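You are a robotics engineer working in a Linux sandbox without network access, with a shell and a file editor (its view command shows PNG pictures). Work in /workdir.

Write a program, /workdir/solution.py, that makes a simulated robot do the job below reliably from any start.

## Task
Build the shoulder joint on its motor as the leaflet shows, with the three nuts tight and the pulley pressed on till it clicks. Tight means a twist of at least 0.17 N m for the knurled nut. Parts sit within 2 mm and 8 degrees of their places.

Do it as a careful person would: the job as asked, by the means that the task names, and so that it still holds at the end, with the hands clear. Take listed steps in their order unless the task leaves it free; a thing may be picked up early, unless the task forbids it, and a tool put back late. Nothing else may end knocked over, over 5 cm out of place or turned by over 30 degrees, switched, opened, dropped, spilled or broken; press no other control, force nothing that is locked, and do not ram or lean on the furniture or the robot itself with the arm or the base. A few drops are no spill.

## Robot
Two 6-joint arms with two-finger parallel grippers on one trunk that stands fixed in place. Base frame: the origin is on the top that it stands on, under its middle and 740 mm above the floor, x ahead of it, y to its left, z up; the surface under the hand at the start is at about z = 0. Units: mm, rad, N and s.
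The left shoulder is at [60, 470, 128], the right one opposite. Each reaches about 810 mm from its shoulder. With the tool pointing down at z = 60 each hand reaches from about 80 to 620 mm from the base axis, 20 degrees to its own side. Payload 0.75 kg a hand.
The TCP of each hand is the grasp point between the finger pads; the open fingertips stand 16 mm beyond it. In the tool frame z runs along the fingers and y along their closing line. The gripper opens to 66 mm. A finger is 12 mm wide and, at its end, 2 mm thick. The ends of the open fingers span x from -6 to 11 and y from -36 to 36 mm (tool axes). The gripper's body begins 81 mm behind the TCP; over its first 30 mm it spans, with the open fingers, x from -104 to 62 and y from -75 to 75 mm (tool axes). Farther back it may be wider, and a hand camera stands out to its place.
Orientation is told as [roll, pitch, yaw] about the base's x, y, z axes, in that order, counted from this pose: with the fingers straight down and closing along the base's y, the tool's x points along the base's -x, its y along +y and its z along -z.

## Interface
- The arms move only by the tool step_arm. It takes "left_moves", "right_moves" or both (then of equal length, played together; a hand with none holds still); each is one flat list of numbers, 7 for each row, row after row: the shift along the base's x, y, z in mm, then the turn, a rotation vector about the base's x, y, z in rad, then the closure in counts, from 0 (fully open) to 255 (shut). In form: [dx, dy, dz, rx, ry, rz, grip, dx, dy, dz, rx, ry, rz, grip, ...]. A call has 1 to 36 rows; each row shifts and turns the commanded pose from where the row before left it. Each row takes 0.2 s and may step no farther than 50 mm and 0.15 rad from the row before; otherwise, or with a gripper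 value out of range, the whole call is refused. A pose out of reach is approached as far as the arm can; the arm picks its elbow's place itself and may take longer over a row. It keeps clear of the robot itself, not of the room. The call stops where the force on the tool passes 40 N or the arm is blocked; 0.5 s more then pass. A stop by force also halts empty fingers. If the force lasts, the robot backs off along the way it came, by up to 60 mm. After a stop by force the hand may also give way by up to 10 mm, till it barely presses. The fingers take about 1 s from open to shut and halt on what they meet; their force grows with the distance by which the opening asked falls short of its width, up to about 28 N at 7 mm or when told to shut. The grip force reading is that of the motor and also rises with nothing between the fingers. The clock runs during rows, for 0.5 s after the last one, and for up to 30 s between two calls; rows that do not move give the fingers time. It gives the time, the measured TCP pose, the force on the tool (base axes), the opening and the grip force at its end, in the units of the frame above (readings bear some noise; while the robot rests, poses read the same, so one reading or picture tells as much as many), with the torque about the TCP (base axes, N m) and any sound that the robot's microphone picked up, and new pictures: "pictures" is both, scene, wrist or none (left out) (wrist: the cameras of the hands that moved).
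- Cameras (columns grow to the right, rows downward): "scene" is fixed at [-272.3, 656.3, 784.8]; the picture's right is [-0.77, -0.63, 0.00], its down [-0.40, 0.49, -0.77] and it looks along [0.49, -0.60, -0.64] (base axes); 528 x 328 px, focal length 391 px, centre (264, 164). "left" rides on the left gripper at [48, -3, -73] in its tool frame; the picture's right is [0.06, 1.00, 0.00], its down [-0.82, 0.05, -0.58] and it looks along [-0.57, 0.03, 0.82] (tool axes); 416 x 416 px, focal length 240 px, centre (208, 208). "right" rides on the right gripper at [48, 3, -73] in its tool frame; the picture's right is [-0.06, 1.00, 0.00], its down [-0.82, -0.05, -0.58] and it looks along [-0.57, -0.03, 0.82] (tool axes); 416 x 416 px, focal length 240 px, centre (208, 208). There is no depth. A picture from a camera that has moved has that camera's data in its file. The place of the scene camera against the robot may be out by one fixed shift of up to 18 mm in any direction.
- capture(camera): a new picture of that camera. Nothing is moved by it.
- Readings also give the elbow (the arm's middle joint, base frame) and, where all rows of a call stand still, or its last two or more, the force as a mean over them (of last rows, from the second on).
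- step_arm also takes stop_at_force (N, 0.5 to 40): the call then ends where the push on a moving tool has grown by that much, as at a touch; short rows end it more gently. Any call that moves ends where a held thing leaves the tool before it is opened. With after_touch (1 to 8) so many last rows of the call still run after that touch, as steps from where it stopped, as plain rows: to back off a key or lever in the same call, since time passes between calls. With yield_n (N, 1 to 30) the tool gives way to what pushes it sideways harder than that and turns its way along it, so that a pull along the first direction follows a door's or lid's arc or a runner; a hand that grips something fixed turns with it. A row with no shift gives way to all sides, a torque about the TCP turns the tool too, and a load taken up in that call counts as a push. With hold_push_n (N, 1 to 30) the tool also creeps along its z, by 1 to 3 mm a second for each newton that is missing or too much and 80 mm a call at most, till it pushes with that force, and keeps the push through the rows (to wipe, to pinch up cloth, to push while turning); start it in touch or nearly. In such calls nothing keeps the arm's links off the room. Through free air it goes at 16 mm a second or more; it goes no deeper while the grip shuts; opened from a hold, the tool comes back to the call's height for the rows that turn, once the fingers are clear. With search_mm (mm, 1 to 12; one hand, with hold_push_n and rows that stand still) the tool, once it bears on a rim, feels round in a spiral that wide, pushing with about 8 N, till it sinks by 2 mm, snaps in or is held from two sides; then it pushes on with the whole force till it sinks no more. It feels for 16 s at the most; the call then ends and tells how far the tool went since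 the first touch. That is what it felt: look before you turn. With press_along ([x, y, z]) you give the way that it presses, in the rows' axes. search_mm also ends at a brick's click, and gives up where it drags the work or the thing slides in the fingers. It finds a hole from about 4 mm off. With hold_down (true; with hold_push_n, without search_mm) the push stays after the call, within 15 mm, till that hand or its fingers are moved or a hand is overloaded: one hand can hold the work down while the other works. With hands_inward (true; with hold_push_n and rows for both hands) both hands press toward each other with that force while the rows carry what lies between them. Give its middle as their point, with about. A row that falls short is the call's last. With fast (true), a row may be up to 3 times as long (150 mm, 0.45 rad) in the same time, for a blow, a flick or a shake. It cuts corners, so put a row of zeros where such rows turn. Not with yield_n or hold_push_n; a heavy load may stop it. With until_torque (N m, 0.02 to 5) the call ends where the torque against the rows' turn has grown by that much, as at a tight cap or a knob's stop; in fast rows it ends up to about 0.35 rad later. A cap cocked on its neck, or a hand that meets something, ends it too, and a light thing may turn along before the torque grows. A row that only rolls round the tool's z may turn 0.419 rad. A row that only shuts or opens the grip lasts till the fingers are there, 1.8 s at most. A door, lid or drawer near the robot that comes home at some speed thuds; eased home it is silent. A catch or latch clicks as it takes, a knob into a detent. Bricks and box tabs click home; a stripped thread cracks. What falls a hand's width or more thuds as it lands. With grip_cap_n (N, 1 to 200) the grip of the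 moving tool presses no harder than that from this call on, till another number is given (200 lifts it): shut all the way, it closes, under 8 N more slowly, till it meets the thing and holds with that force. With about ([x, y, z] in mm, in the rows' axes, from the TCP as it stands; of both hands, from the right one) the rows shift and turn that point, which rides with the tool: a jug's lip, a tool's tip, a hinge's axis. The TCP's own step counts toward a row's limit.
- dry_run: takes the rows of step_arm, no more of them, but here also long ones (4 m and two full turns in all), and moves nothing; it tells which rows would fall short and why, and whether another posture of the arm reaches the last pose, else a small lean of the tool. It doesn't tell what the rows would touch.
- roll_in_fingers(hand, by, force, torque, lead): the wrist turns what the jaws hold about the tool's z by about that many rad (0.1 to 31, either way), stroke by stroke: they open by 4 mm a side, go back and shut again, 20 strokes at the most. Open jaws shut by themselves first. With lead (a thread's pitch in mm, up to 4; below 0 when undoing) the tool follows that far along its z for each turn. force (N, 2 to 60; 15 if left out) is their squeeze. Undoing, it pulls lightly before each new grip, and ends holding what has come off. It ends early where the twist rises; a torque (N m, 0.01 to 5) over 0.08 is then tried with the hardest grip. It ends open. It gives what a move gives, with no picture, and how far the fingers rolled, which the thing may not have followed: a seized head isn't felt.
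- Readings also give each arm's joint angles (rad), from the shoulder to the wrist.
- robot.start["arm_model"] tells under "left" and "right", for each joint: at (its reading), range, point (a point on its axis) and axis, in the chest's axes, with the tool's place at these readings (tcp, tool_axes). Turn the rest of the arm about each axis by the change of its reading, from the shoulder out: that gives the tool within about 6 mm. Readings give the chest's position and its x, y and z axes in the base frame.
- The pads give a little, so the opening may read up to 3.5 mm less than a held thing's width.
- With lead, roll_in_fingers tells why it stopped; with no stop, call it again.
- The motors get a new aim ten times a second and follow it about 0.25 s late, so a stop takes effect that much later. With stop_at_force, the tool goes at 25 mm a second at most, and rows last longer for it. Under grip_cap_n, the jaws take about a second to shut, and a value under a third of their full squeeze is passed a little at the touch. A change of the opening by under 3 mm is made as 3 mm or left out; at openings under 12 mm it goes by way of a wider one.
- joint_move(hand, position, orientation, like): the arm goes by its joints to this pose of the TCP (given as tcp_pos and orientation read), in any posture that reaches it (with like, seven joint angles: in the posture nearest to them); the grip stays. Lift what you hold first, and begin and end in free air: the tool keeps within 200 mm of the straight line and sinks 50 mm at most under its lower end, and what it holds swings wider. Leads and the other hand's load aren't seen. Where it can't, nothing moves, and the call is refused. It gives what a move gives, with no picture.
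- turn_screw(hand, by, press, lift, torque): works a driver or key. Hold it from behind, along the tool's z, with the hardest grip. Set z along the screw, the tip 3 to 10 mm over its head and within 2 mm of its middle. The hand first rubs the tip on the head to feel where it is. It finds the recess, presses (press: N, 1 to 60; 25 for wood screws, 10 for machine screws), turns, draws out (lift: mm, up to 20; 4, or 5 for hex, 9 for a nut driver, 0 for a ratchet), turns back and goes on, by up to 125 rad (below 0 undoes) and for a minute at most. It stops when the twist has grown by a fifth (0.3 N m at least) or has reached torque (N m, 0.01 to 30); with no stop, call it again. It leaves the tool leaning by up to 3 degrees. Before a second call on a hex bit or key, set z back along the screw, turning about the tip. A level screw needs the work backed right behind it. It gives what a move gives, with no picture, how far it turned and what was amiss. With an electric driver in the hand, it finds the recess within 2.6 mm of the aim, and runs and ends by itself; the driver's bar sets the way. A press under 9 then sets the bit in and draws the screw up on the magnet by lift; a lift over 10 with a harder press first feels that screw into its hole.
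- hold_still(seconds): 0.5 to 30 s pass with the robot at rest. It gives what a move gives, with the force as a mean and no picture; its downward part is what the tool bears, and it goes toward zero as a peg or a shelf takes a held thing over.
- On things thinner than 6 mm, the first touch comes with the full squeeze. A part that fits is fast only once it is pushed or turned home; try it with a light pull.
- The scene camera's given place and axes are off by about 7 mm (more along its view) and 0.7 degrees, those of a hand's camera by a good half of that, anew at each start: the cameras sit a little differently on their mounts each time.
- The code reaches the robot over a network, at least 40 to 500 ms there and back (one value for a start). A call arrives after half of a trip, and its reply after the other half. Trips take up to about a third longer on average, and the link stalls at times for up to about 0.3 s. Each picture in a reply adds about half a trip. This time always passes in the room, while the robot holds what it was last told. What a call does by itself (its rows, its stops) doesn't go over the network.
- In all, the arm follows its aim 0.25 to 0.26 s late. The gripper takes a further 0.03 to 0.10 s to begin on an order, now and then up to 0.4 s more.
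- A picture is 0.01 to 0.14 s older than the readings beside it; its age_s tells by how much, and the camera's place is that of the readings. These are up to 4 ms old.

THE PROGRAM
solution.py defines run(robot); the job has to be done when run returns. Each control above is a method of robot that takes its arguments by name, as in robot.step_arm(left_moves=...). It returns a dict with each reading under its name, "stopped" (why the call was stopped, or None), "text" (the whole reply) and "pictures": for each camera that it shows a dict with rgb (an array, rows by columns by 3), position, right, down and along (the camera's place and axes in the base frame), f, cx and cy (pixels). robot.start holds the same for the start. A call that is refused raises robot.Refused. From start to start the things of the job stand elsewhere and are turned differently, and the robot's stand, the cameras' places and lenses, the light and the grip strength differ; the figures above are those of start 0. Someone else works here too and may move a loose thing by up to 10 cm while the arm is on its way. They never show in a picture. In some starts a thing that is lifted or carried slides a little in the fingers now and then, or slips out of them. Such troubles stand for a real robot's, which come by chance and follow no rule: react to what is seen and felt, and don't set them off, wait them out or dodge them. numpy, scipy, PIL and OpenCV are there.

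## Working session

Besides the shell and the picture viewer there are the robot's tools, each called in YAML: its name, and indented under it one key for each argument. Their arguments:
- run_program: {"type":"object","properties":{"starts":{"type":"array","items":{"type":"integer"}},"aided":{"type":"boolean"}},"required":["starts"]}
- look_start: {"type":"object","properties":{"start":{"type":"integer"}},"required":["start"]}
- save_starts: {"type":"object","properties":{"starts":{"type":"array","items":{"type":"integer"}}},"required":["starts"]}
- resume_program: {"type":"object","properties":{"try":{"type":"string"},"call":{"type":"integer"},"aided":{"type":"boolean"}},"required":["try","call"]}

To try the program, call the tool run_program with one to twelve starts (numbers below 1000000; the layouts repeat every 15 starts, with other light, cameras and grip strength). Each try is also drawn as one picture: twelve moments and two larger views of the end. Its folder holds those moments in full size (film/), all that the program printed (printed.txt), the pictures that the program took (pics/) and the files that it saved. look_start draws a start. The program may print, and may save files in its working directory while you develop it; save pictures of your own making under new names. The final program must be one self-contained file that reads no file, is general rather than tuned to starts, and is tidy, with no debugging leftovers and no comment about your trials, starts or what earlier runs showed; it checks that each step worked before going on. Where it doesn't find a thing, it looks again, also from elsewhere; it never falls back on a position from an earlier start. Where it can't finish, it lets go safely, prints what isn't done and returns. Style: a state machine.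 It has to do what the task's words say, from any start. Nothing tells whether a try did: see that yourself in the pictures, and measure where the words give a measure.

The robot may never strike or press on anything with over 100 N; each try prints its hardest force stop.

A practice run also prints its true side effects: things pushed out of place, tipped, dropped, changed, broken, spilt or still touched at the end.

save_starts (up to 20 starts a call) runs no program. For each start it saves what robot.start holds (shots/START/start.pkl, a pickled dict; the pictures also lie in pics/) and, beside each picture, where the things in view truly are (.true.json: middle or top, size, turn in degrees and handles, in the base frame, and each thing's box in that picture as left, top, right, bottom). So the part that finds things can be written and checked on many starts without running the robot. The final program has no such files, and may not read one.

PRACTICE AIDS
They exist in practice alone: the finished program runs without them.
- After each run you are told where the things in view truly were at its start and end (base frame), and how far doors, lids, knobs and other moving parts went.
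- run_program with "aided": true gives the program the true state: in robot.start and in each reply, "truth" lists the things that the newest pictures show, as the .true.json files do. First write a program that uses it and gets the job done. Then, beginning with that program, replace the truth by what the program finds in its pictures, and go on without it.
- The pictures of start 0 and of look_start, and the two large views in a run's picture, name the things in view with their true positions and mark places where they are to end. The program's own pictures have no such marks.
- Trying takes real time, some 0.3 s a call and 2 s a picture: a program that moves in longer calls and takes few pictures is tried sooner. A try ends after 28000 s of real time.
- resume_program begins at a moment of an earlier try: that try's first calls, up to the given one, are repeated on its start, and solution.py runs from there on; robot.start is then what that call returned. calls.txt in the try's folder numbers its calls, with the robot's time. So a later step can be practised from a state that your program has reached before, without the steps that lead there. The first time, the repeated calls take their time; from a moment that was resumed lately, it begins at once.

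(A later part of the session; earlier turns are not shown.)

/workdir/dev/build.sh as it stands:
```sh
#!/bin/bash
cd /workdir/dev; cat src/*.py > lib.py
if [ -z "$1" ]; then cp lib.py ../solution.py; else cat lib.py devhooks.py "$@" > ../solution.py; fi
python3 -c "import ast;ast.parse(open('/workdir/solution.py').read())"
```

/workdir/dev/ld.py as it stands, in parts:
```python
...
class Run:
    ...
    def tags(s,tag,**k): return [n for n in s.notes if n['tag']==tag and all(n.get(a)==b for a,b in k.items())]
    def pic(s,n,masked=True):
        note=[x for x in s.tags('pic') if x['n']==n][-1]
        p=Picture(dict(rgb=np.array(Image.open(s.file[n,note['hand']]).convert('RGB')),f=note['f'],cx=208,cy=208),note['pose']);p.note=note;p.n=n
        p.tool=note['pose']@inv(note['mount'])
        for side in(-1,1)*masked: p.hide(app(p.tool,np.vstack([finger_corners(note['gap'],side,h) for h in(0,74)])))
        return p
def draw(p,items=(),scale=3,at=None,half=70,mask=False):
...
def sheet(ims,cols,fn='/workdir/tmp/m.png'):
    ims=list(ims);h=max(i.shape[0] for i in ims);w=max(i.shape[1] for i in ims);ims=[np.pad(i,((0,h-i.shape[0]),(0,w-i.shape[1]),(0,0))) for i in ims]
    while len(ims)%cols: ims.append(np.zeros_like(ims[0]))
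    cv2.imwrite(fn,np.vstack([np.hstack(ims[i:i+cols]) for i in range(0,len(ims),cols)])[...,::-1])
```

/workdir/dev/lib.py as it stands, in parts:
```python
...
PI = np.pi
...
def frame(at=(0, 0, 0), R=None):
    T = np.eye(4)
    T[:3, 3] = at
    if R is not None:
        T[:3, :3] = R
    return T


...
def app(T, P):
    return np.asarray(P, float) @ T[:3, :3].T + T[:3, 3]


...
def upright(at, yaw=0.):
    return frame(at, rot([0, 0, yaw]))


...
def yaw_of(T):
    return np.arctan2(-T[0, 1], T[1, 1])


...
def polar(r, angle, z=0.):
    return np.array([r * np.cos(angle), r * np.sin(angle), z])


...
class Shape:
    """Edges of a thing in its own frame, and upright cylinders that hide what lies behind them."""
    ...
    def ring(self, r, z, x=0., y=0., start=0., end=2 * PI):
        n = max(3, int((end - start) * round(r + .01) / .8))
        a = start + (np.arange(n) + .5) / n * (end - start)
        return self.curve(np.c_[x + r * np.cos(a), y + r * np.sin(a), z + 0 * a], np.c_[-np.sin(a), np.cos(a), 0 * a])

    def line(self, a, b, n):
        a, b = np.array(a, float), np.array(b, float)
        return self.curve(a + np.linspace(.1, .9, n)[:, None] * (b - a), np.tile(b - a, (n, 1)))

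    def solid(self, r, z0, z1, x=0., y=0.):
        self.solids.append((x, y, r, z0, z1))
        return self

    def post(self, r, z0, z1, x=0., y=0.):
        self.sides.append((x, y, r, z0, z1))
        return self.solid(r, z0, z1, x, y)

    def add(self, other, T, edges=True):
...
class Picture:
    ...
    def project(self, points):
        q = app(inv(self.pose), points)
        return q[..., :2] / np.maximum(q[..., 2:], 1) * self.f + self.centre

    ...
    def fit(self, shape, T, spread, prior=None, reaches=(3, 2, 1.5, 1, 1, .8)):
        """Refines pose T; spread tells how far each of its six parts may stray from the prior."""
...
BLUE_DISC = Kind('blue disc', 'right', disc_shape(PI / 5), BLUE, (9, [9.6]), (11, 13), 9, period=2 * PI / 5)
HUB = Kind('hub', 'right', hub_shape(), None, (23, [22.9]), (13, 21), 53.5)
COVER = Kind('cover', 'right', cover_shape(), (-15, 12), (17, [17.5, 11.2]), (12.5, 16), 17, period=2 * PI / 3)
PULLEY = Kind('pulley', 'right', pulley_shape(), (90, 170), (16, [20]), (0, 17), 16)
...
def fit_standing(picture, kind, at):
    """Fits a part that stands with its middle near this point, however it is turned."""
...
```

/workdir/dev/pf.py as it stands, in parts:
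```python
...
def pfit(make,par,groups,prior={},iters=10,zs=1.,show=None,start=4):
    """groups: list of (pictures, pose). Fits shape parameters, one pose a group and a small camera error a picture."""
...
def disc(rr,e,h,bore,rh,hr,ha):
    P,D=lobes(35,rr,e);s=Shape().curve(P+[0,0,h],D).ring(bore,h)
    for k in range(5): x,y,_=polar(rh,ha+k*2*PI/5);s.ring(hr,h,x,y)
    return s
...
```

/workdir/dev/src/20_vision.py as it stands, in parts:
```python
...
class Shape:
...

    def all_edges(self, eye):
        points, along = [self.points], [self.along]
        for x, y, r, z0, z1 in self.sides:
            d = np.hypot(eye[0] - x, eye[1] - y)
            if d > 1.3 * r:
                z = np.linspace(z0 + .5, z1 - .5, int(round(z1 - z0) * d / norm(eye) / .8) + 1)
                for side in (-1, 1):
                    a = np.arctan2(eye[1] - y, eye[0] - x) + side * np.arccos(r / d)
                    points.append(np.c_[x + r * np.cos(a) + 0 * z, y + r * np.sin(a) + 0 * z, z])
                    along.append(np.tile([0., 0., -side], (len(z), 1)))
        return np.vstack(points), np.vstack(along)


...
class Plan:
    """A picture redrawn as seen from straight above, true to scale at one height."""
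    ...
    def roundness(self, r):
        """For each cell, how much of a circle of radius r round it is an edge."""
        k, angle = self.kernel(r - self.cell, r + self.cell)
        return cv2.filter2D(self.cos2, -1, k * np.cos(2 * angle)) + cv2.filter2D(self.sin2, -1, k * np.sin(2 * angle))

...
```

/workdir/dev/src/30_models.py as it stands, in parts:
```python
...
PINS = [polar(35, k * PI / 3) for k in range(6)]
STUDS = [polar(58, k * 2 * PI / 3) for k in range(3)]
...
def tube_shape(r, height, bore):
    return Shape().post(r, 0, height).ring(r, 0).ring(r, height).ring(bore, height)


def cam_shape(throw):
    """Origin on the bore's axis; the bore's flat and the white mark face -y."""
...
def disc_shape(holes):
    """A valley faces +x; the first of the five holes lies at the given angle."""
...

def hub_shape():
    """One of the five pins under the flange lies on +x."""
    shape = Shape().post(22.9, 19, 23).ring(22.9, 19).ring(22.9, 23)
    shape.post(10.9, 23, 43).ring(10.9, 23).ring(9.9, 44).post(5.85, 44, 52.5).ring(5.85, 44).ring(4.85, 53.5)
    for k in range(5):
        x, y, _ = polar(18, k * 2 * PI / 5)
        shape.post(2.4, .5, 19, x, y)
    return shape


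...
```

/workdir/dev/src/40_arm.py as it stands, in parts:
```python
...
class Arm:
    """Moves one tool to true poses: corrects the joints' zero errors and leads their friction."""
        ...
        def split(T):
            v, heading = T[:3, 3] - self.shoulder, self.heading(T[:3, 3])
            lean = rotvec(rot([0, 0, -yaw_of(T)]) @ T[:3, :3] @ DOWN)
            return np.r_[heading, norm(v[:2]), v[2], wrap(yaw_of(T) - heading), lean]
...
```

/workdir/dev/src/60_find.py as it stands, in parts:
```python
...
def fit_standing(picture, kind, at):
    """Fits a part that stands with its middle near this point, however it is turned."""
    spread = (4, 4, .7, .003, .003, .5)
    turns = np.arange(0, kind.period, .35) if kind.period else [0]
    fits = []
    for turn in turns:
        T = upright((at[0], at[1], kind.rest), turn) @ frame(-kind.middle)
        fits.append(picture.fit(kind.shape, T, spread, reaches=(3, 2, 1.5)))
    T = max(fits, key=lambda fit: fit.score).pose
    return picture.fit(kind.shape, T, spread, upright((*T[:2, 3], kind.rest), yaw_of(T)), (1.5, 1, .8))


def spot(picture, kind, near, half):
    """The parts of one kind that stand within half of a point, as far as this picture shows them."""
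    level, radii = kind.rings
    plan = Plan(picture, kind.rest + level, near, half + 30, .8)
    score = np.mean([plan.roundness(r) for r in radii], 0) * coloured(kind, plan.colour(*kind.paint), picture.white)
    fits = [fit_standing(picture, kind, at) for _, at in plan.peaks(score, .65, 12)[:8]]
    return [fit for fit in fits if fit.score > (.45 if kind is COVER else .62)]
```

View /workdir/tmp/m.png

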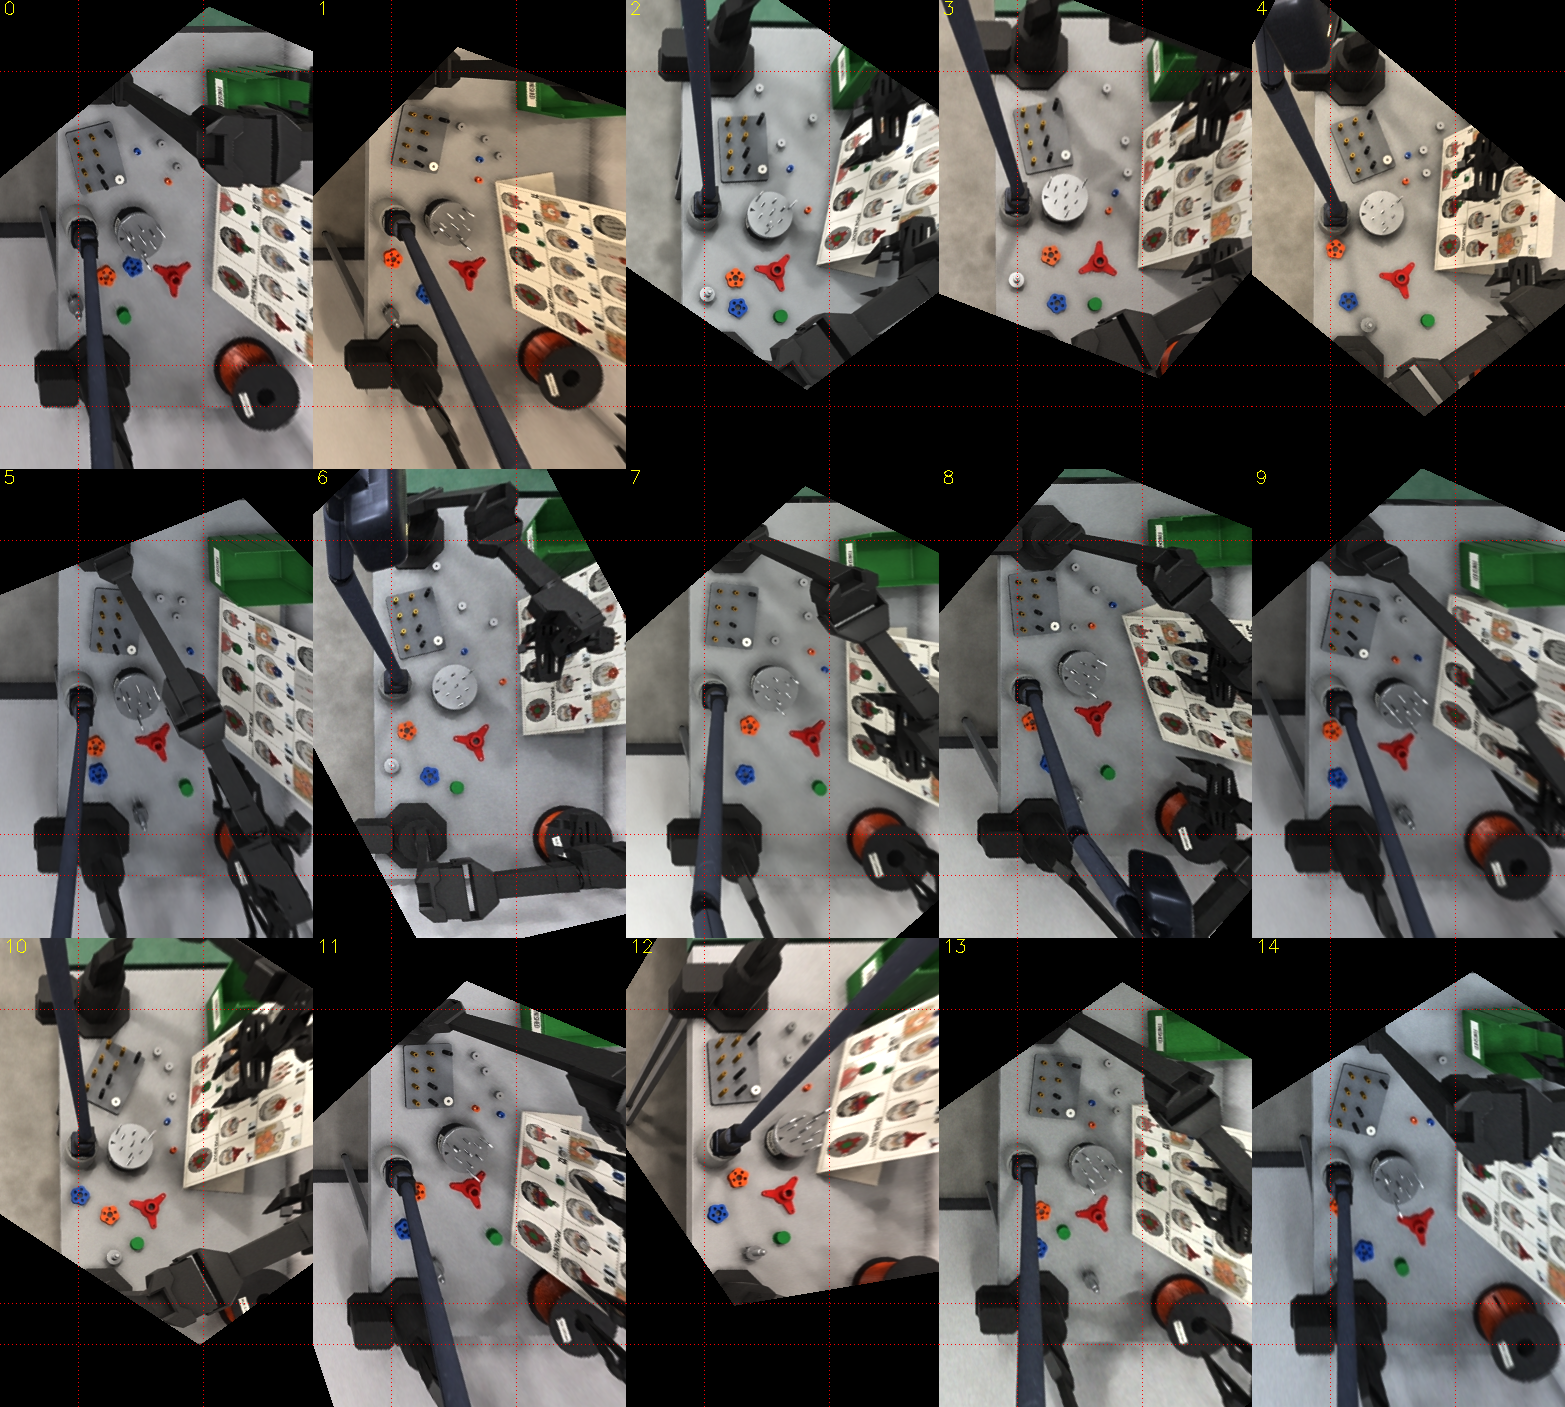

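```bash
cd /workdir/dev; cat > f5.py <<'E'
from ld import *
R=Run('011_start0');ims=[]
for n in R.tags('close'):
    if n['name'] in('hub','pulley'):
        p=R.pic(n['n']);ims.append(draw(p,[],3,n['at']+[0,0,20 if n['name']=='hub' else 8],62))
sheet(ims,5)
E
python3 f5.py
```

```text
(no output)
```

View /workdir/tmp/m.png

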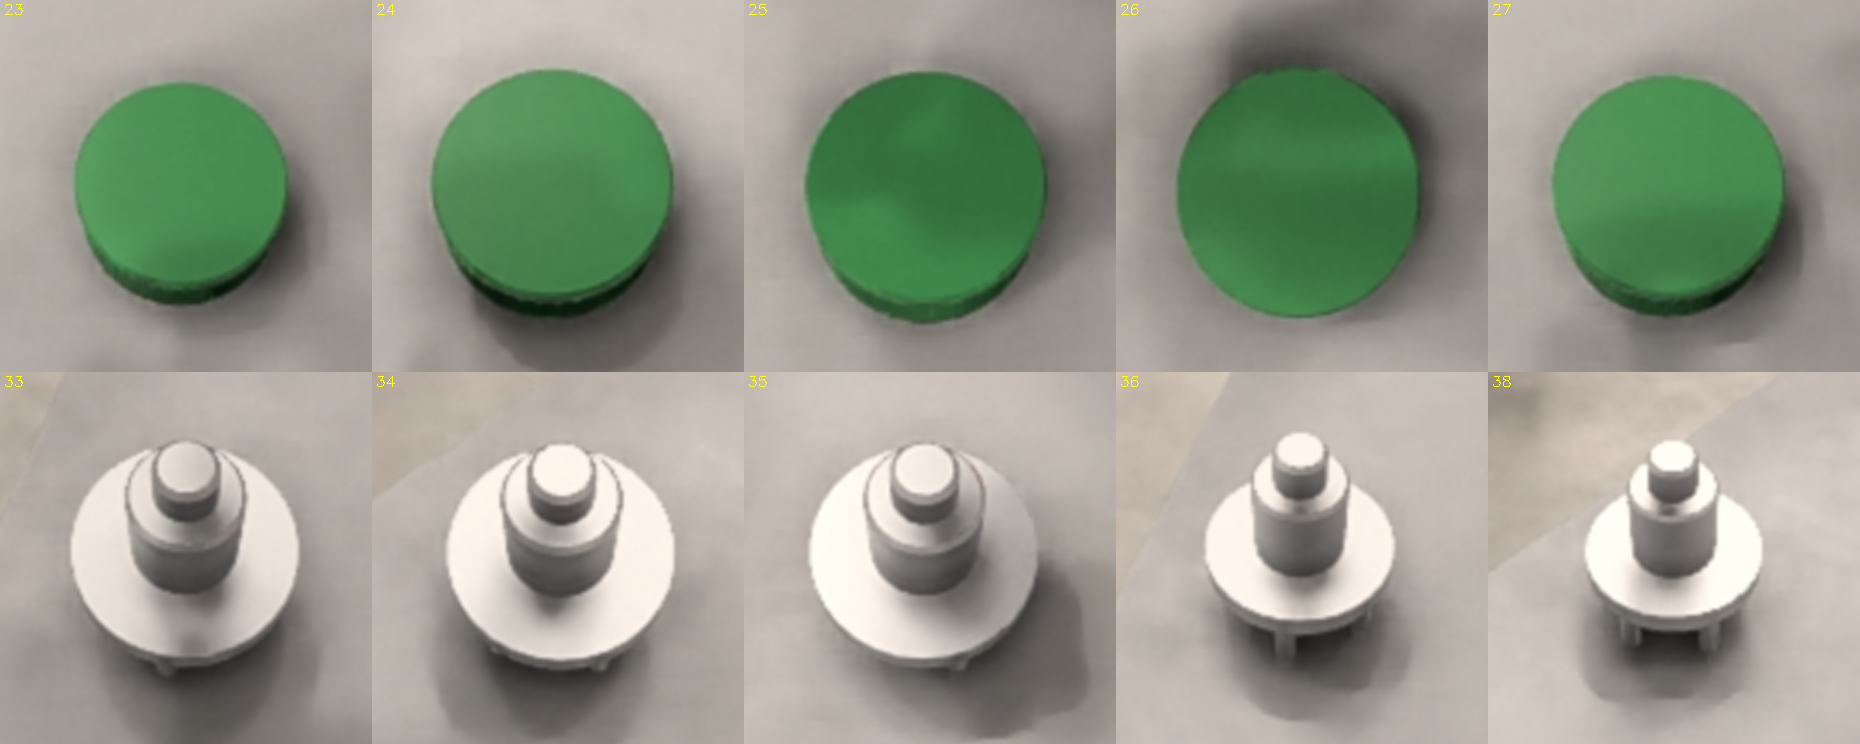

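```bash
cd /workdir/dev; cat > f6.py <<'E'
from pf import *
R=Run('011_start0');ims=[]
def G(name,kind,yaws=None):
    C=[n for n in R.tags('close') if n['name']==name];ps=[R.pic(n['n']) for n in C]
    T=fit_standing(ps[0],kind,C[0]['at']).pose;T[2,3]=kind.rest
    return [(ps,T)]
def pul(r,h,r0): return Shape().post(r,0,h).ring(r,h).ring(r0,0)
S,V=pfit(pul,dict(r=20,h=16,r0=20),G('pulley',PULLEY));ims+=[draw(p,[(S,T)],3,T[:3,3],62) for p,T in V[:3]]
def cov(t,rm,rb,hb,bore,rh,re,w0,R):
    shape=Shape().post(rb,t,hb).ring(rb,hb).ring(bore,hb).ring(rb,t).solid(rm,0,t)
    for k in range(3):
        arm=Shape().ring(rh,t,R).ring(re,t,R,0,-1.3,1.3).ring(rm,t,start=.55,end=2*PI/3-.55).ring(rm,0,start=.55,end=2*PI/3-.55).ring(re,0,R,0,-1.3,1.3)
        for z in(0,t): arm.line((26,w0,z),(58,re,z),30).line((26,-w0,z),(58,-re,z),30)
        for x in range(30,59,3): arm.solid(re+(w0-re)*(58-x)/32-.1,0,t,x)
        shape.add(arm.solid(re,0,t,R),upright((0,0,0),k*2*PI/3))
    return shape
S,V=pfit(cov,dict(t=5,rm=29.5,rb=17.5,hb=17,bore=11.2,rh=3.4,re=9,w0=14,R=58),G('cover',COVER),iters=12);ims2=[draw(p,[(S,T)],2,T[:3,3],140) for p,T in V[:3]]
S,V=pfit(lambda rr,h,bore,rh,hr,ha:disc(rr,2.5,h,bore,rh,hr,ha),dict(rr=6.76,h=9,bore=9.6,rh=18.05,hr=5.2,ha=PI/5),G('blue disc',BLUE_DISC),prior=dict(h=.01))
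g=G('hub',HUB);ps=g[0][0]
def hub2(rf,z0,z1,rs,z2,rt,z3,c2,c3,rp,pr):
    s=Shape().post(rf,z0,z1).ring(rf,z0).ring(rf,z1).post(rs,z1,z2-c2).ring(rs,z1).ring(rs-c2,z2).post(rt,z2,z3-c3).ring(rt,z2).ring(rt-c3,z3).solid(rs-c2,z1,z2).solid(rt-c3,z2,z3)
    for k in range(5): x,y,_=polar(rp,k*2*PI/5);s.post(pr,.5,z0,x,y)
    return s
pins=Shape().solid(22.9,19,23)
for k in range(5): pins.post(2.4,.5,19,*polar(18,k*2*PI/5)[:2])
for p in ps[3:]:
    T=p.fit(HUB.shape,g[0][1],(3,3,1,.003,.003,.001)).pose;sc=[]
    for yaw in range(0,72,3):
        f=p.fit(pins,upright(T[:3,3],np.radians(yaw)),(.05,.05,.05,.001,.001,.05),reaches=(1.5,1,.8));sc.append((round(f.score,2),round(float(np.degrees(yaw_of(f.pose))),1),f.count))
    print(sorted(sc)[::-1][:8])
T=upright(g[0][1][:3,3],np.radians(sorted(sc)[-1][1]))
S,V=pfit(hub2,dict(rf=22.9,z0=19,z1=23,rs=10.9,z2=44,rt=5.85,z3=53.5,c2=1,c3=1,rp=18,pr=2.4),[(ps,T)],prior=dict(rp=.01),start=2);ims+=[draw(p,[(S,T)],3,T[:3,3]+[0,0,20],62) for p,T in V[2:]]
sheet(ims+ims2,3)
E
python3 f6.py
```

```text
r=20.13(0.10), h=13.46(1.08), r0=20.00(3.00) | dz [-0.28] yaw [0.] scores [0.71 0.71 0.82 0.8  0.71]
t=4.34(0.45), rm=29.84(0.11), rb=17.90(0.07), hb=16.48(0.42), bore=11.29(0.05), rh=2.89(0.07), re=7.17(0.13), w0=15.80(0.20), R=60.13(0.23) | dz [-1.11] yaw [39.84] scores [0.58 0.52 0.54 0.53 0.56]
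rr=6.76(0.10), h=9.00(0.01), bore=9.65(0.04), rh=18.08(0.07), hr=5.21(0.03), ha=0.63(0.00) | dz [-1.09] yaw [5.59] scores [0.95 0.93 0.93 0.9  0.94]
[(0.58, 57.4, 21), (0.54, 58.5, 22), (0.43, 51.5, 22), (0.42, 2.1, 22), (0.41, 63.5, 22), (0.39, 48.8, 23), (0.39, 35.4, 25), (0.39, 1.6, 23)]
[(0.63, 57.0, 31), (0.6, 56.1, 30), (0.57, 58.2, 31), (0.37, 14.9, 29), (0.37, 5.2, 27), (0.36, 61.8, 30), (0.36, 39.4, 29), (0.36, 4.4, 28)]
rf=22.89(0.08), z0=19.00(3.00), z1=25.05(0.17), rs=10.89(0.05), z2=46.07(0.21), rt=5.87(0.06), z3=55.18(0.22), c2=0.89(0.06), c3=1.01(0.07), rp=18.00(0.01), pr=2.62(0.13) | dz [-1.47] yaw [57.59] scores [0.86 0.88 0.84 0.9  0.9 ]
```

View /workdir/tmp/m.png

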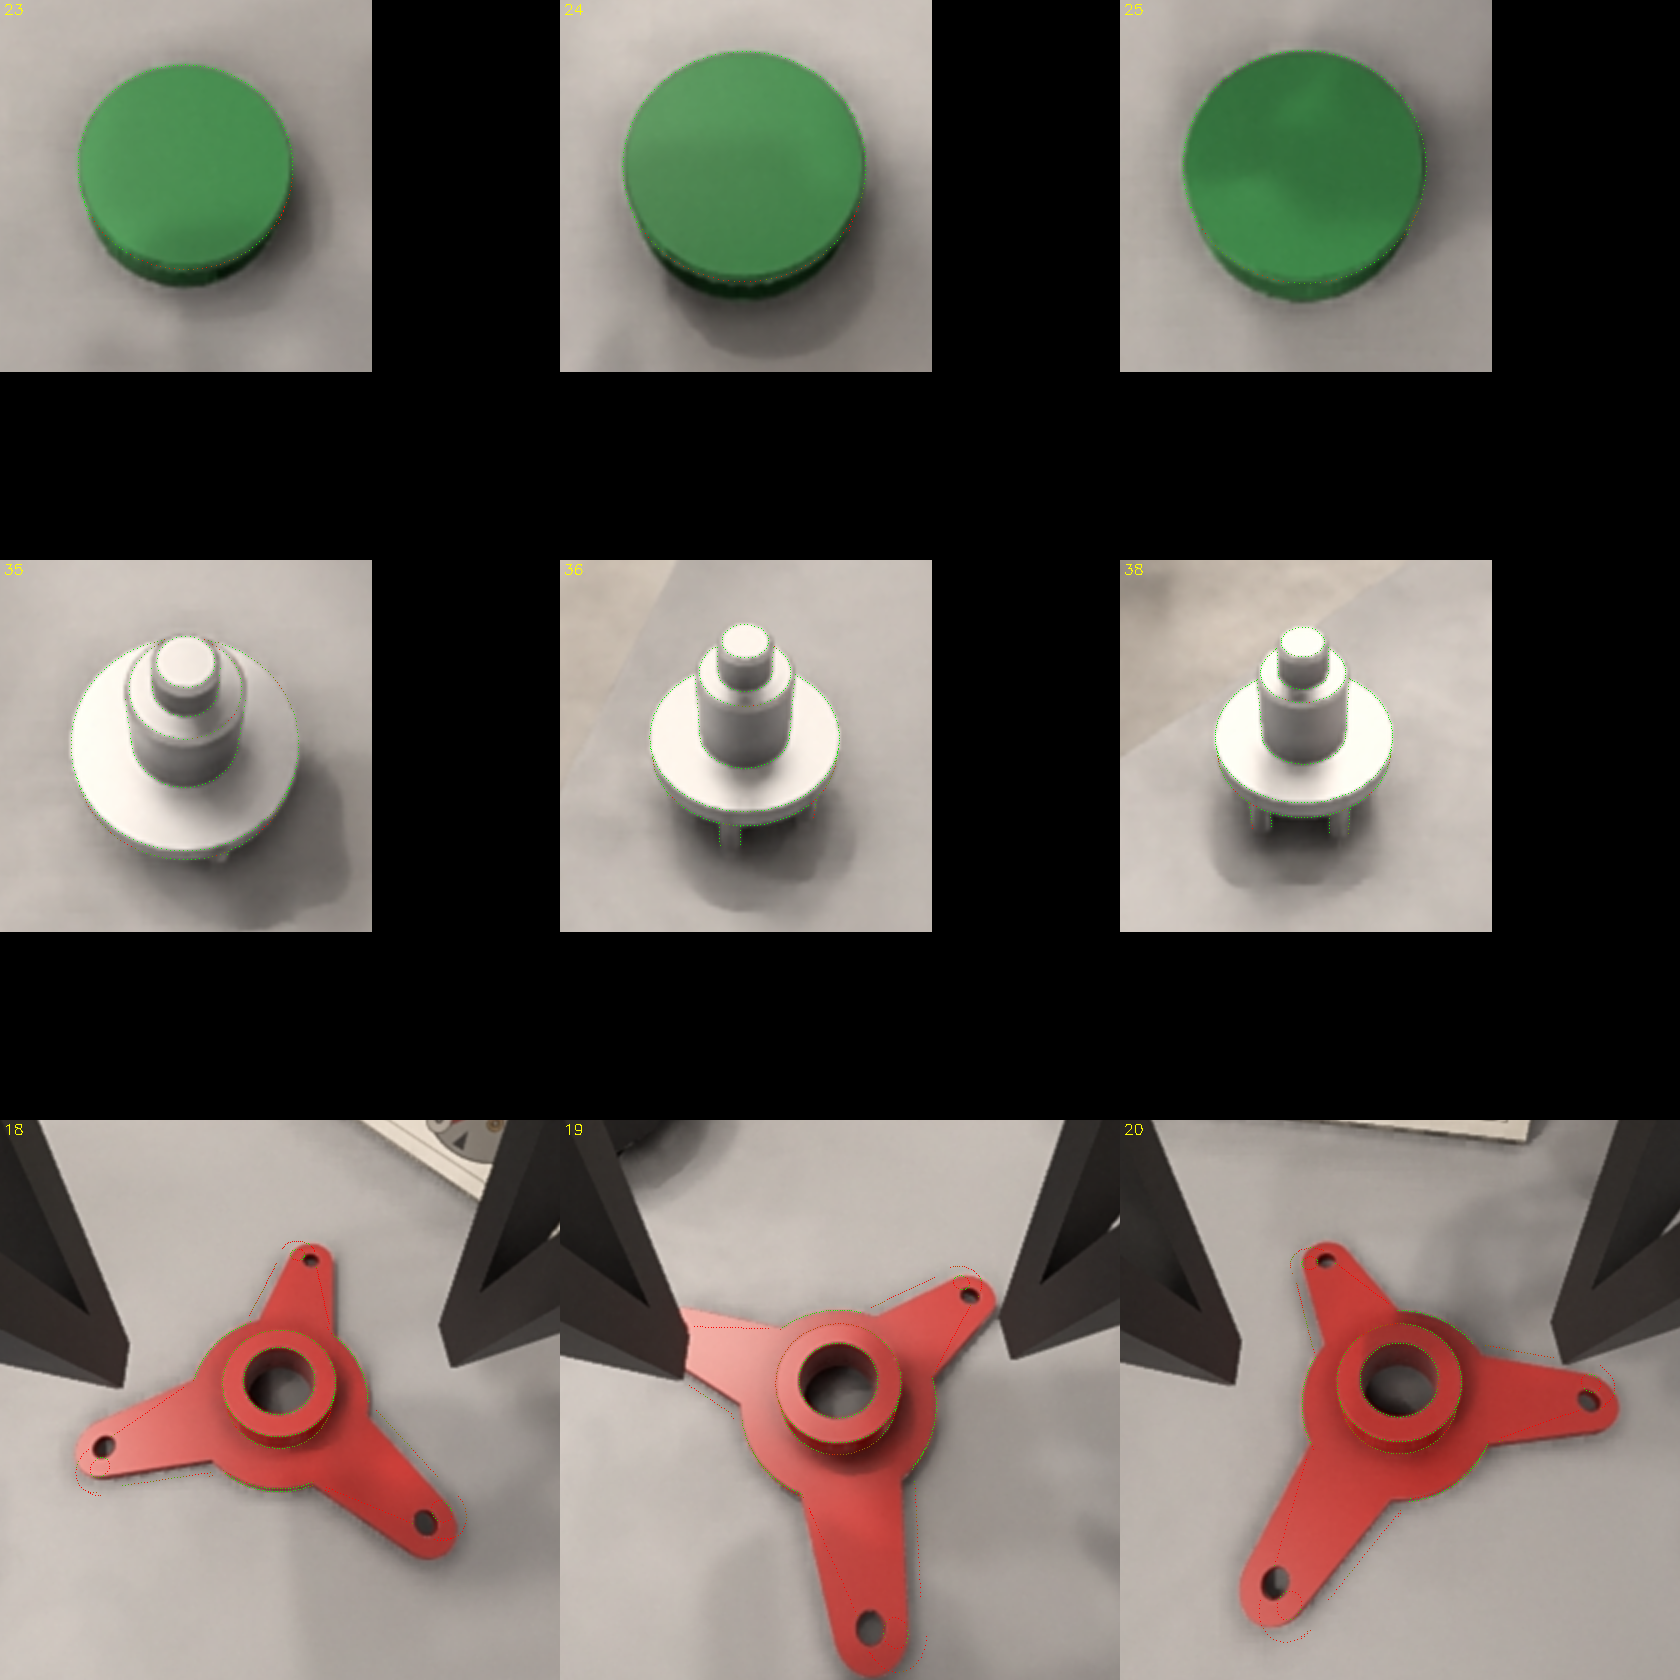

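```bash
cd /workdir/dev; python3 - <<'E'
s=open('src/60_find.py').read()
s=s.replace("np.arange(0, kind.period, .35) if kind.period else [0]","np.arange(0, kind.period, 4 / abs(kind.shape.points[:, :2]).max()) if kind.period else [0]")
open('src/60_find.py','w').write(s)
s=open('f6.py').read()
s=s[:s.index('S,V=pfit(lambda rr')].replace("def pul(r,h,r0): return Shape().post(r,0,h).ring(r,h).ring(r0,0)","def pul(r,h): return Shape().post(r,0,h).ring(r,h).ring(r,0)").replace(",r0=20","")+"sheet(ims+ims2,3)\n"
s=s.replace("iters=12","iters=12,prior=dict(R=.01)")
open('f6.py','w').write(s)
E
./build.sh cal.py e9.py; python3 f6.py
```

```text
r=20.07(0.09), h=12.92(0.36) | dz [0.29] yaw [0.01] scores [0.75 0.72 0.85 0.79 0.74]
t=4.73(0.23), rm=29.81(0.04), rb=17.90(0.03), hb=16.79(0.23), bore=11.29(0.04), rh=3.41(0.04), re=8.91(0.04), w0=14.07(0.05), R=58.00(0.01) | dz [-1.37] yaw [34.28] scores [0.85 0.79 0.86 0.88 0.84]
```

View /workdir/tmp/m.png

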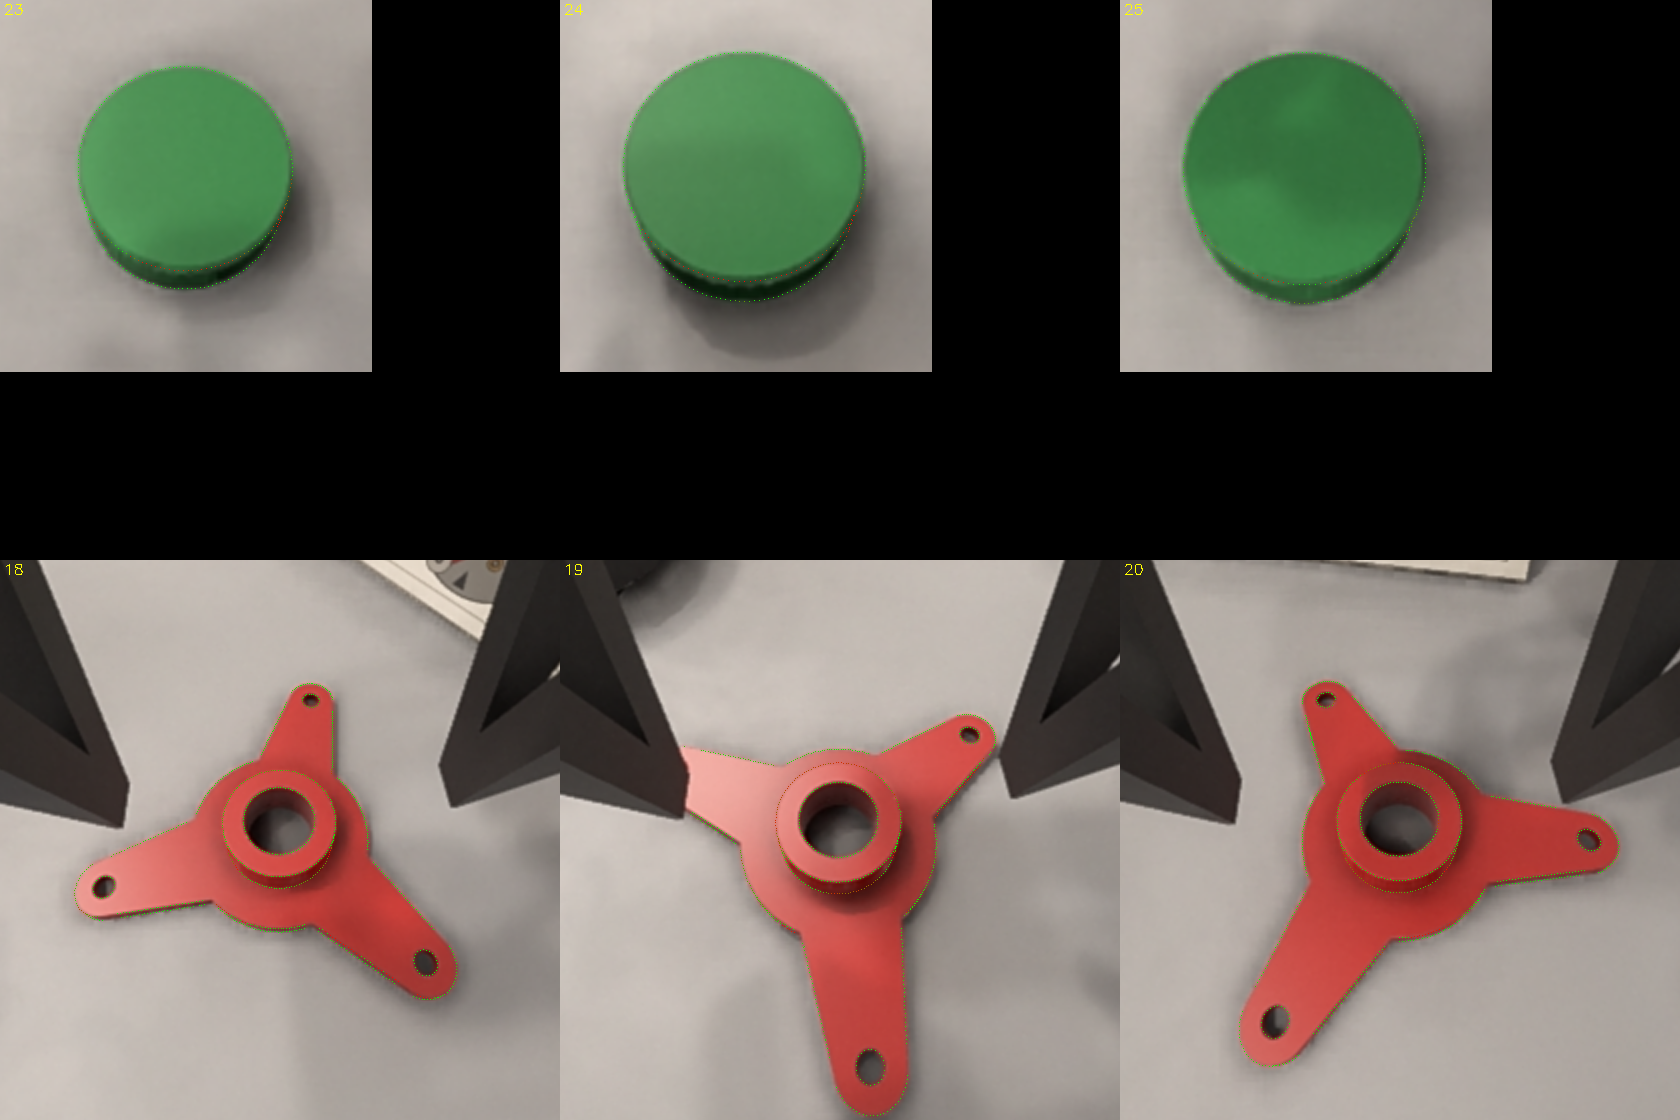

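```bash
cd /workdir/dev; python3 - <<'E'
s=open('src/30_models.py').read()
s=s[:s.index("def hub_shape")]+'''def hub_pins():
    """One of the five pins under the hub's flange lies on +x."""
    shape = Shape().solid(22.9, 20, 24)
    for k in range(5):
        shape.post(2.55, .5, 20, *polar(18, k * 2 * PI / 5)[:2])
    return shape


def hub_shape():
    shape = Shape().post(22.9, 20, 24).ring(22.9, 20).ring(22.9, 24)
    shape.post(10.9, 24, 44).ring(10.9, 24).ring(10, 45).solid(10, 44, 45)
    return shape.post(5.87, 45, 53).ring(5.87, 45).ring(4.87, 54).solid(4.87, 53, 54)


def cover_shape():
    """One of the three arms lies on +x."""
    shape = Shape().post(17.9, 5, 17).ring(17.9, 17).ring(17.9, 5).ring(11.3, 17).solid(29.8, 0, 5)
    arm = Shape().ring(3.4, 5, 58).solid(8.9, 0, 5, 58)
    for z in (0, 5):
        arm.ring(8.9, z, 58, 0, -1.3, 1.3).ring(29.8, z, start=.55, end=2 * PI / 3 - .55)
        arm.line((26, 14.07, z), (58, 8.9, z), 25).line((26, -14.07, z), (58, -8.9, z), 25)
    for x in range(32, 56, 5):
        arm.solid(8.8 + (58 - x) * .16, 0, 5, x)
    for k in range(3):
        shape.add(arm, upright((0, 0, 0), k * 2 * PI / 3))
    return shape


class Kind:
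    """A kind of part. Its origin is the lowest point of its axis."""

    def __init__(self, name, hand, shape, hues, level, rings, paint, width, bite, rest=0., period=0., throw=0., grips=None):
        self.name, self.hand, self.shape = name, hand, shape
        self.hues = hues                    # range of its hue in degrees, or None if it is grey
        self.level, self.rings = level, rings   # height and radii of the circles by which it is spotted
        self.paint = paint                  # radii between which its colour shows at that height
        self.width, self.bite = width, bite     # where it is gripped: its width, and the fingertips' height
        self.rest = rest                    # its height where it lies ready
        self.period = period                # the turn after which it is the same again; 0 if it is round
        self.middle = np.array([throw, 0, 0])
        self.grips = grips                  # (heading, x, y) of its good grips, if not all are good
        self.height = max(solid[4] for solid in shape.solids)


ORANGE, BLUE = (11, 34), (190, 250)
LOBE_GRIPS = [(k * 2 * PI / 5 + side * PI / 2, *polar(-2.2, k * 2 * PI / 5)[:2]) for k in range(5) for side in (-1, 1)]
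ORANGE_CAM = Kind('orange cam', 'left', cam_shape(2.5), ORANGE, 8.5, [9.5], (6, 8.5), 19, 2.5, period=2 * PI, throw=2.5)
BLUE_CAM = Kind('blue cam', 'left', cam_shape(-2.5), BLUE, 8.5, [9.5], (6, 8.5), 19, 2.5, period=2 * PI, throw=-2.5)
ROLLER = Kind('roller', 'left', tube_shape(6.4, 21, 3.25), (30, 65), 21, [6.4, 3.25], (4, 5.7), 13, 8, rest=8)
SLEEVE = Kind('sleeve', 'left', tube_shape(6.95, 29, 3.3), None, 29, [6.95, 3.3], (4, 6), 14, 15, rest=8)
WASHER = Kind('washer', 'left', tube_shape(13.6, 2.5, 4.4), None, 2.5, [13.6, 4.4], (6, 12), 27, -2.5, rest=16)
NUT = Kind('nut', 'left', tube_shape(12.5, 13, 3), None, 13, [12.5, 3], (5, 11), 25, 3.5)
ORANGE_DISC = Kind('orange disc', 'right', disc_shape(0), ORANGE, 9, [9.6], (11, 13), 57, 3.5, period=2 * PI / 5, grips=LOBE_GRIPS)
BLUE_DISC = Kind('blue disc', 'right', disc_shape(PI / 5), BLUE, 9, [9.6], (11, 13), 57, 3.5, period=2 * PI / 5, grips=LOBE_GRIPS)
HUB = Kind('hub', 'right', hub_shape(), None, 24, [22.9], (13, 21), 22, 28, period=2 * PI / 5)
COVER = Kind('cover', 'right', cover_shape(), (-15, 12), 17, [17.9, 11.3], (12.5, 16), 36, 8, period=2 * PI / 3)
PULLEY = Kind('pulley', 'right', Shape().post(20.05, 0, 13).ring(20.05, 0).ring(20.05, 13), (90, 170), 13, [20], (0, 17), 40, 3)
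KINDS = [ORANGE_CAM, BLUE_CAM, ROLLER, SLEEVE, WASHER, NUT, ORANGE_DISC, BLUE_DISC, HUB, COVER, PULLEY]


class Step:
    """A part, its seat on the motor, and the points its origin has to pass where it meets something."""

    def __init__(self, kind, seat, *gates, turn=0., above=0.):
        self.kind, self.seat = kind, upright(seat, turn)
        self.gates = [np.array([seat[0], seat[1], 0.]) + gate for gate in gates]
        self.above = above      # it is let go so far above its seat, where the fingers have no room to follow


STEPS = [Step(ORANGE_CAM, (0, 0, 0), (0, -.6, 26), (0, 0, 21))]
STEPS += [Step(ROLLER, pin, (0, 0, 22)) for pin in PINS]
STEPS += [Step(ORANGE_DISC, (2.5, 0, 0), (0, 0, 21), above=4),
          Step(WASHER, (0, 0, 9), (0, 0, 26), (0, 0, 21), above=4.5),
          Step(BLUE_CAM, (0, 0, 12), (0, -.6, 26), (0, 0, 21)),
          Step(BLUE_DISC, (-2.5, 0, 12), (0, 0, 21), turn=PI),
          Step(HUB, (0, 0, 1), (-1.5, 0, 21), (0, 0, 9))]
STEPS += [Step(SLEEVE, stud, (0, 0, 41.4)) for stud in STUDS]
STEPS += [Step(COVER, (0, 0, 29), (0, 0, 46))]
STEPS += [Step(NUT, stud + (0, 0, 34), (0, 0, 41.4)) for stud in STUDS]
STEPS += [Step(PULLEY, (0, 0, 46), (0, 0, 55))]
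'''
open('src/30_models.py','w').write(s)

s=open('src/20_vision.py').read()
s=s.replace('''    def all_edges(self, eye):''','''    def distance(self, points):
        """How near these points come to the cylinders; below 0 if one is inside."""
        x, y, r, z0, z1 = np.array(self.solids).T
        out = np.hypot(points[:, :1] - x, points[:, 1:2] - y) - r
        over = np.maximum(points[:, 2:] - z1, z0 - points[:, 2:])
        return np.maximum(out, over).min()

    def all_edges(self, eye):''')
open('src/20_vision.py','w').write(s)

s=open('src/60_find.py').read()
s=s.replace("""    level, radii = kind.rings
    plan = Plan(picture, kind.rest + level, near, half + 30, .8)
    score = np.mean([plan.roundness(r) for r in radii], 0)""","""    plan = Plan(picture, kind.rest + kind.level, near, half + 30, .8)
    score = np.mean([plan.roundness(r) for r in kind.rings], 0)""").replace("(.45 if kind is COVER else .62)",".6")
s=s.replace("if kind.period else [0]","if kind.period and kind is not HUB else [0]")
open('src/60_find.py','w').write(s)
E
cat > e10.py <<'E'
def run(robot):
    arm = Arm(robot, 'left')
    for rows in ([0,0,10,0,0,0,0], [0,0,10,0,0,0,0, 900,0,0,0,0,0,0], [-200,-300,0,0,0,0,0,-150,-170,-60,0,0,0,0], [-250,0,-120,0,0,0,0]):
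        r = robot.dry_run(left_moves=rows); print(r)
    print(robot.start.keys()); print(robot.start['text'][-1500:])
E
./build.sh e10.py
```

```text
(no output)
```

run_program:
  starts: [0]
  aided: true

```text
start 0: the program ran to its end; ended at 1 s after 4 calls; force stops 0; side effects: none; picture: runs/012_start0/film.png
truly, at the start (base frame, mm): shoulder motor middle [174.0, -16.0, 43.0], turned -85.0 degrees; brass roller middle [-9.0, 258.0, 19.0], turned -76.0 degrees; brass roller middle [4.0, 210.0, 19.0], turned -76.0 degrees; brass roller middle [16.0, 162.0, 19.0], turned -76.0 degrees; brass roller middle [29.0, 113.0, 19.0], turned -76.0 degrees; brass roller middle [40.0, 271.0, 19.0], turned -76.0 degrees; brass roller middle [52.0, 222.0, 19.0], turned -76.0 degrees; spacer sleeve middle [65.0, 174.0, 23.0], turned -76.0 degrees; spacer sleeve middle [77.0, 126.0, 23.0], turned -76.0 degrees; spacer sleeve middle [88.0, 283.0, 23.0], turned -76.0 degrees; nylon washer middle [126.0, 138.0, 17.0], turned -76.0 degrees; orange cam middle [286.0, 122.0, 5.0], turned -99.0 degrees; orange lobed disc middle [89.0, -174.0, 5.0], turned -96.0 degrees; blue cam middle [188.0, 218.0, 5.0], turned -83.0 degrees; blue lobed disc middle [174.0, -147.0, 5.0], turned -102.0 degrees; output hub middle [-11.0, -253.0, 27.0], turned -86.0 degrees
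truly, at the end (base frame, mm): shoulder motor middle [174.0, -16.0, 43.0], turned -85.0 degrees; brass roller middle [-9.0, 258.0, 19.0], turned -76.0 degrees; brass roller middle [4.0, 210.0, 19.0], turned -76.0 degrees; brass roller middle [16.0, 162.0, 19.0], turned -76.0 degrees; brass roller middle [29.0, 113.0, 19.0], turned -76.0 degrees; brass roller middle [40.0, 271.0, 19.0], turned -76.0 degrees; brass roller middle [52.0, 222.0, 19.0], turned -76.0 degrees; spacer sleeve middle [65.0, 174.0, 23.0], turned -76.0 degrees; spacer sleeve middle [77.0, 126.0, 23.0], turned -76.0 degrees; spacer sleeve middle [88.0, 283.0, 23.0], turned -76.0 degrees; nylon washer middle [126.0, 138.0, 17.0], turned -76.0 degrees; orange cam middle [286.0, 122.0, 5.0], turned -99.0 degrees; orange lobed disc middle [89.0, -174.0, 5.0], turned -96.0 degrees; blue cam middle [188.0, 218.0, 5.0], turned -83.0 degrees; blue lobed disc middle [174.0, -147.0, 5.0], turned -102.0 degrees; output hub middle [-11.0, -253.0, 27.0], turned -86.0 degrees
8.0, 29.0]}, {'name': 'brass roller', 'centre': [52.0, 222.0, 19.0], 'size': [13.0, 12.0, 21.0], 'yaw': -76.0, 'tilt': 0, 'foot_top_z': [8.0, 29.0]}, {'name': 'spacer sleeve', 'centre': [65.0, 174.0, 23.0], 'size': [14.0, 13.0, 29.0], 'yaw': -76.0, 'tilt': 0, 'foot_top_z': [8.0, 37.0]}, {'name': 'spacer sleeve', 'centre': [77.0, 126.0, 23.0], 'size': [14.0, 13.0, 29.0], 'yaw': -76.0, 'tilt': 0, 'foot_top_z': [8.0, 37.0]}, {'name': 'spacer sleeve', 'centre': [88.0, 283.0, 23.0], 'size': [14.0, 13.0, 29.0], 'yaw': -76.0, 'tilt': 0, 'foot_top_z': [8.0, 37.0]}, {'name': 'nylon washer', 'centre': [126.0, 138.0, 17.0], 'size': [27.0, 26.0, 3.0], 'yaw': -76.0, 'tilt': 0, 'foot_top_z': [16.0, 19.0]}, {'name': 'orange cam', 'centre': [286.0, 122.0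, 5.0], 'size': [19.0, 19.0, 9.0], 'yaw': -99.0, 'tilt': 0, 'foot_top_z': [0.0, 9.0]}, {'name': 'orange lobed disc', 'centre': [89.0, -174.0, 5.0], 'size': [58.0, 59.0, 9.0], 'yaw': -96.0, 'tilt': 0, 'foot_top_z': [0.0, 9.0]}, {'name': 'blue cam', 'centre': [188.0, 218.0, 5.0], 'size': [19.0, 19.0, 9.0], 'yaw': -83.0, 'tilt': 0, 'foot_top_z': [0.0, 9.0]}, {'name': 'blue lobed disc', 'centre': [174.0, -147.0, 5.0], 'size': [58.0, 59.0, 9.0], 'yaw': -102.0, 'tilt': 0, 'foot_top_z': [0.0, 9.0]}, {'name': 'output hub', 'centre': [-11.0, -253.0, 27.0], 'size': [46.0, 44.0, 54.0], 'yaw': -86.0, 'tilt': 0, 'foot_top_z': [0.0, 54.0]}], 'pictures': {}}
dict_keys(['stopped', 'text', 't', 'left_tcp_pos', 'left_orientation', 'left_ft_force', 'left_ft_torque', 'left_finger_gap', 'left_gripper_force', 'left_joint angles', 'left_elbow', 'right_tcp_pos', 'right_orientation', 'right_ft_force', 'right_ft_torque', 'right_finger_gap', 'right_gripper_force', 'right_joint angles', 'right_elbow', 'chest position', 'chest axes', 'truth', 'pictures', 'arm_model'])
t: 0.0
left_tcp_pos: [395.2, 470.1, 202.0]
left_orientation: [0.002, 0.017, 0.002]
left_ft_force: [-0.3, 0.5, 0.7]
left_ft_torque: [-0.01, 0.01, 0.0]
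left_finger_gap: 66.0
left_gripper_force: 0.1
left_joint angles: [0.0, -0.065, 0.0, 1.733, -0.002, 1.491, 0.002]
left_elbow: [100.1, 469.8, 431.0]
right_tcp_pos: [275.6, -353.6, 356.5]
right_orientation: [-0.007, 0.012, 0.002]
right_ft_force: [-0.6, -1.2, 0.8]
right_ft_torque: [0.0, 0.06, -0.01]
right_finger_gap: 66.0
right_gripper_force: 0.0
right_joint angles: [0.496, -0.279, 0.0, 1.428, 0.0, 2.009, 0.492]
right_elbow: [37.0, -482.0, 432.9]
chest position: [0.3, -0.2, 128.0]
chest axes: [[1.0, 0.0, 0.0], [0.0, 1.0, 0.0], [0.0, 0.0, 1.0]]
```

```bash
cd /workdir; python3 - <<'E'
import re
for l in open('runs/012_start0/printed.txt').read().split('\n')[:4]: print(re.sub(r"'truth': \[.*\]","",l)[:1500])
E
cat runs/012_start0/calls.txt | cut -c1-200
```

```text
{'stopped': None, 'text': 'every row is in reach', 'every row is in reach': '', , 'pictures': {}}
{'stopped': None, 'text': 'left hand would fall short: row 2 (row 2: the arm is stretched; short by 701.0 mm and 0.0 rad; no clear posture reaches the last pose from here)', 'left hand would fall short': 'row 2 (row 2: the arm is stretched; short by 701.0 mm and 0.0 rad; no clear posture reaches the last pose from here)', , 'pictures': {}}
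{'stopped': None, 'text': 'every row is in reach', 'every row is in reach': '', , 'pictures': {}}
{'stopped': None, 'text': "left hand would fall short: row 1 (row 1: the arm would meet the robot's body; short by 39.0 mm and 0.0 rad; no clear posture reaches the last pose from here)", 'left hand would fall short': "row 1 (row 1: the arm would meet the robot's body; short by 39.0 mm and 0.0 rad; no clear posture reaches the last pose from here)", , 'pictures': {}}
1 0.2 s dry_run
2 0.3 s dry_run
3 0.4 s dry_run
4 0.5 s dry_run
```

```bash
cd /workdir/dev; cat > f7.py <<'E'
from ld import *
ims=[]
for s,h in((0,'left'),(6,'left'),(6,'right'),(12,'left'),(12,'right'),(11,'left'),(10,'right'),(3,'left')):
    st=pickle.load(open(f'../shots/{s}/start.pkl','rb'));sc=st['pictures']['scene']
    class Rb: start=st
    a=Arm(Rb,h);T=a.reading
    p=Picture(sc,frame(sc['position'],np.transpose([sc['right'],sc['down'],sc['along']])));k=4
    im=cv2.resize(np.clip((p.image/255)**.55*255,0,255).astype(np.uint8),None,fx=k,fy=k,interpolation=cv2.INTER_CUBIC)
    for z,c in((-81,(255,0,0)),(-111,(0,255,0))):
        P=np.array([(-104,-30),(-104,30),(-35,75),(35,75),(62,30),(62,-30),(35,-75),(-35,-75)]);uv=p.project(app(T,np.c_[P,[z]*8]))
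        cv2.polylines(im,[np.round(uv*k).astype(np.int32)],True,c,1)
    u,v=np.round(p.project(app(T,(0,0,-80)))*k).astype(int);H=230;im=np.pad(im,((2*H,2*H),(2*H,2*H),(0,0)));ims.append(im[v+H:v+3*H,u+H:u+3*H])
sheet(ims,4)
E
python3 f7.py
```

```text
(no output)
```

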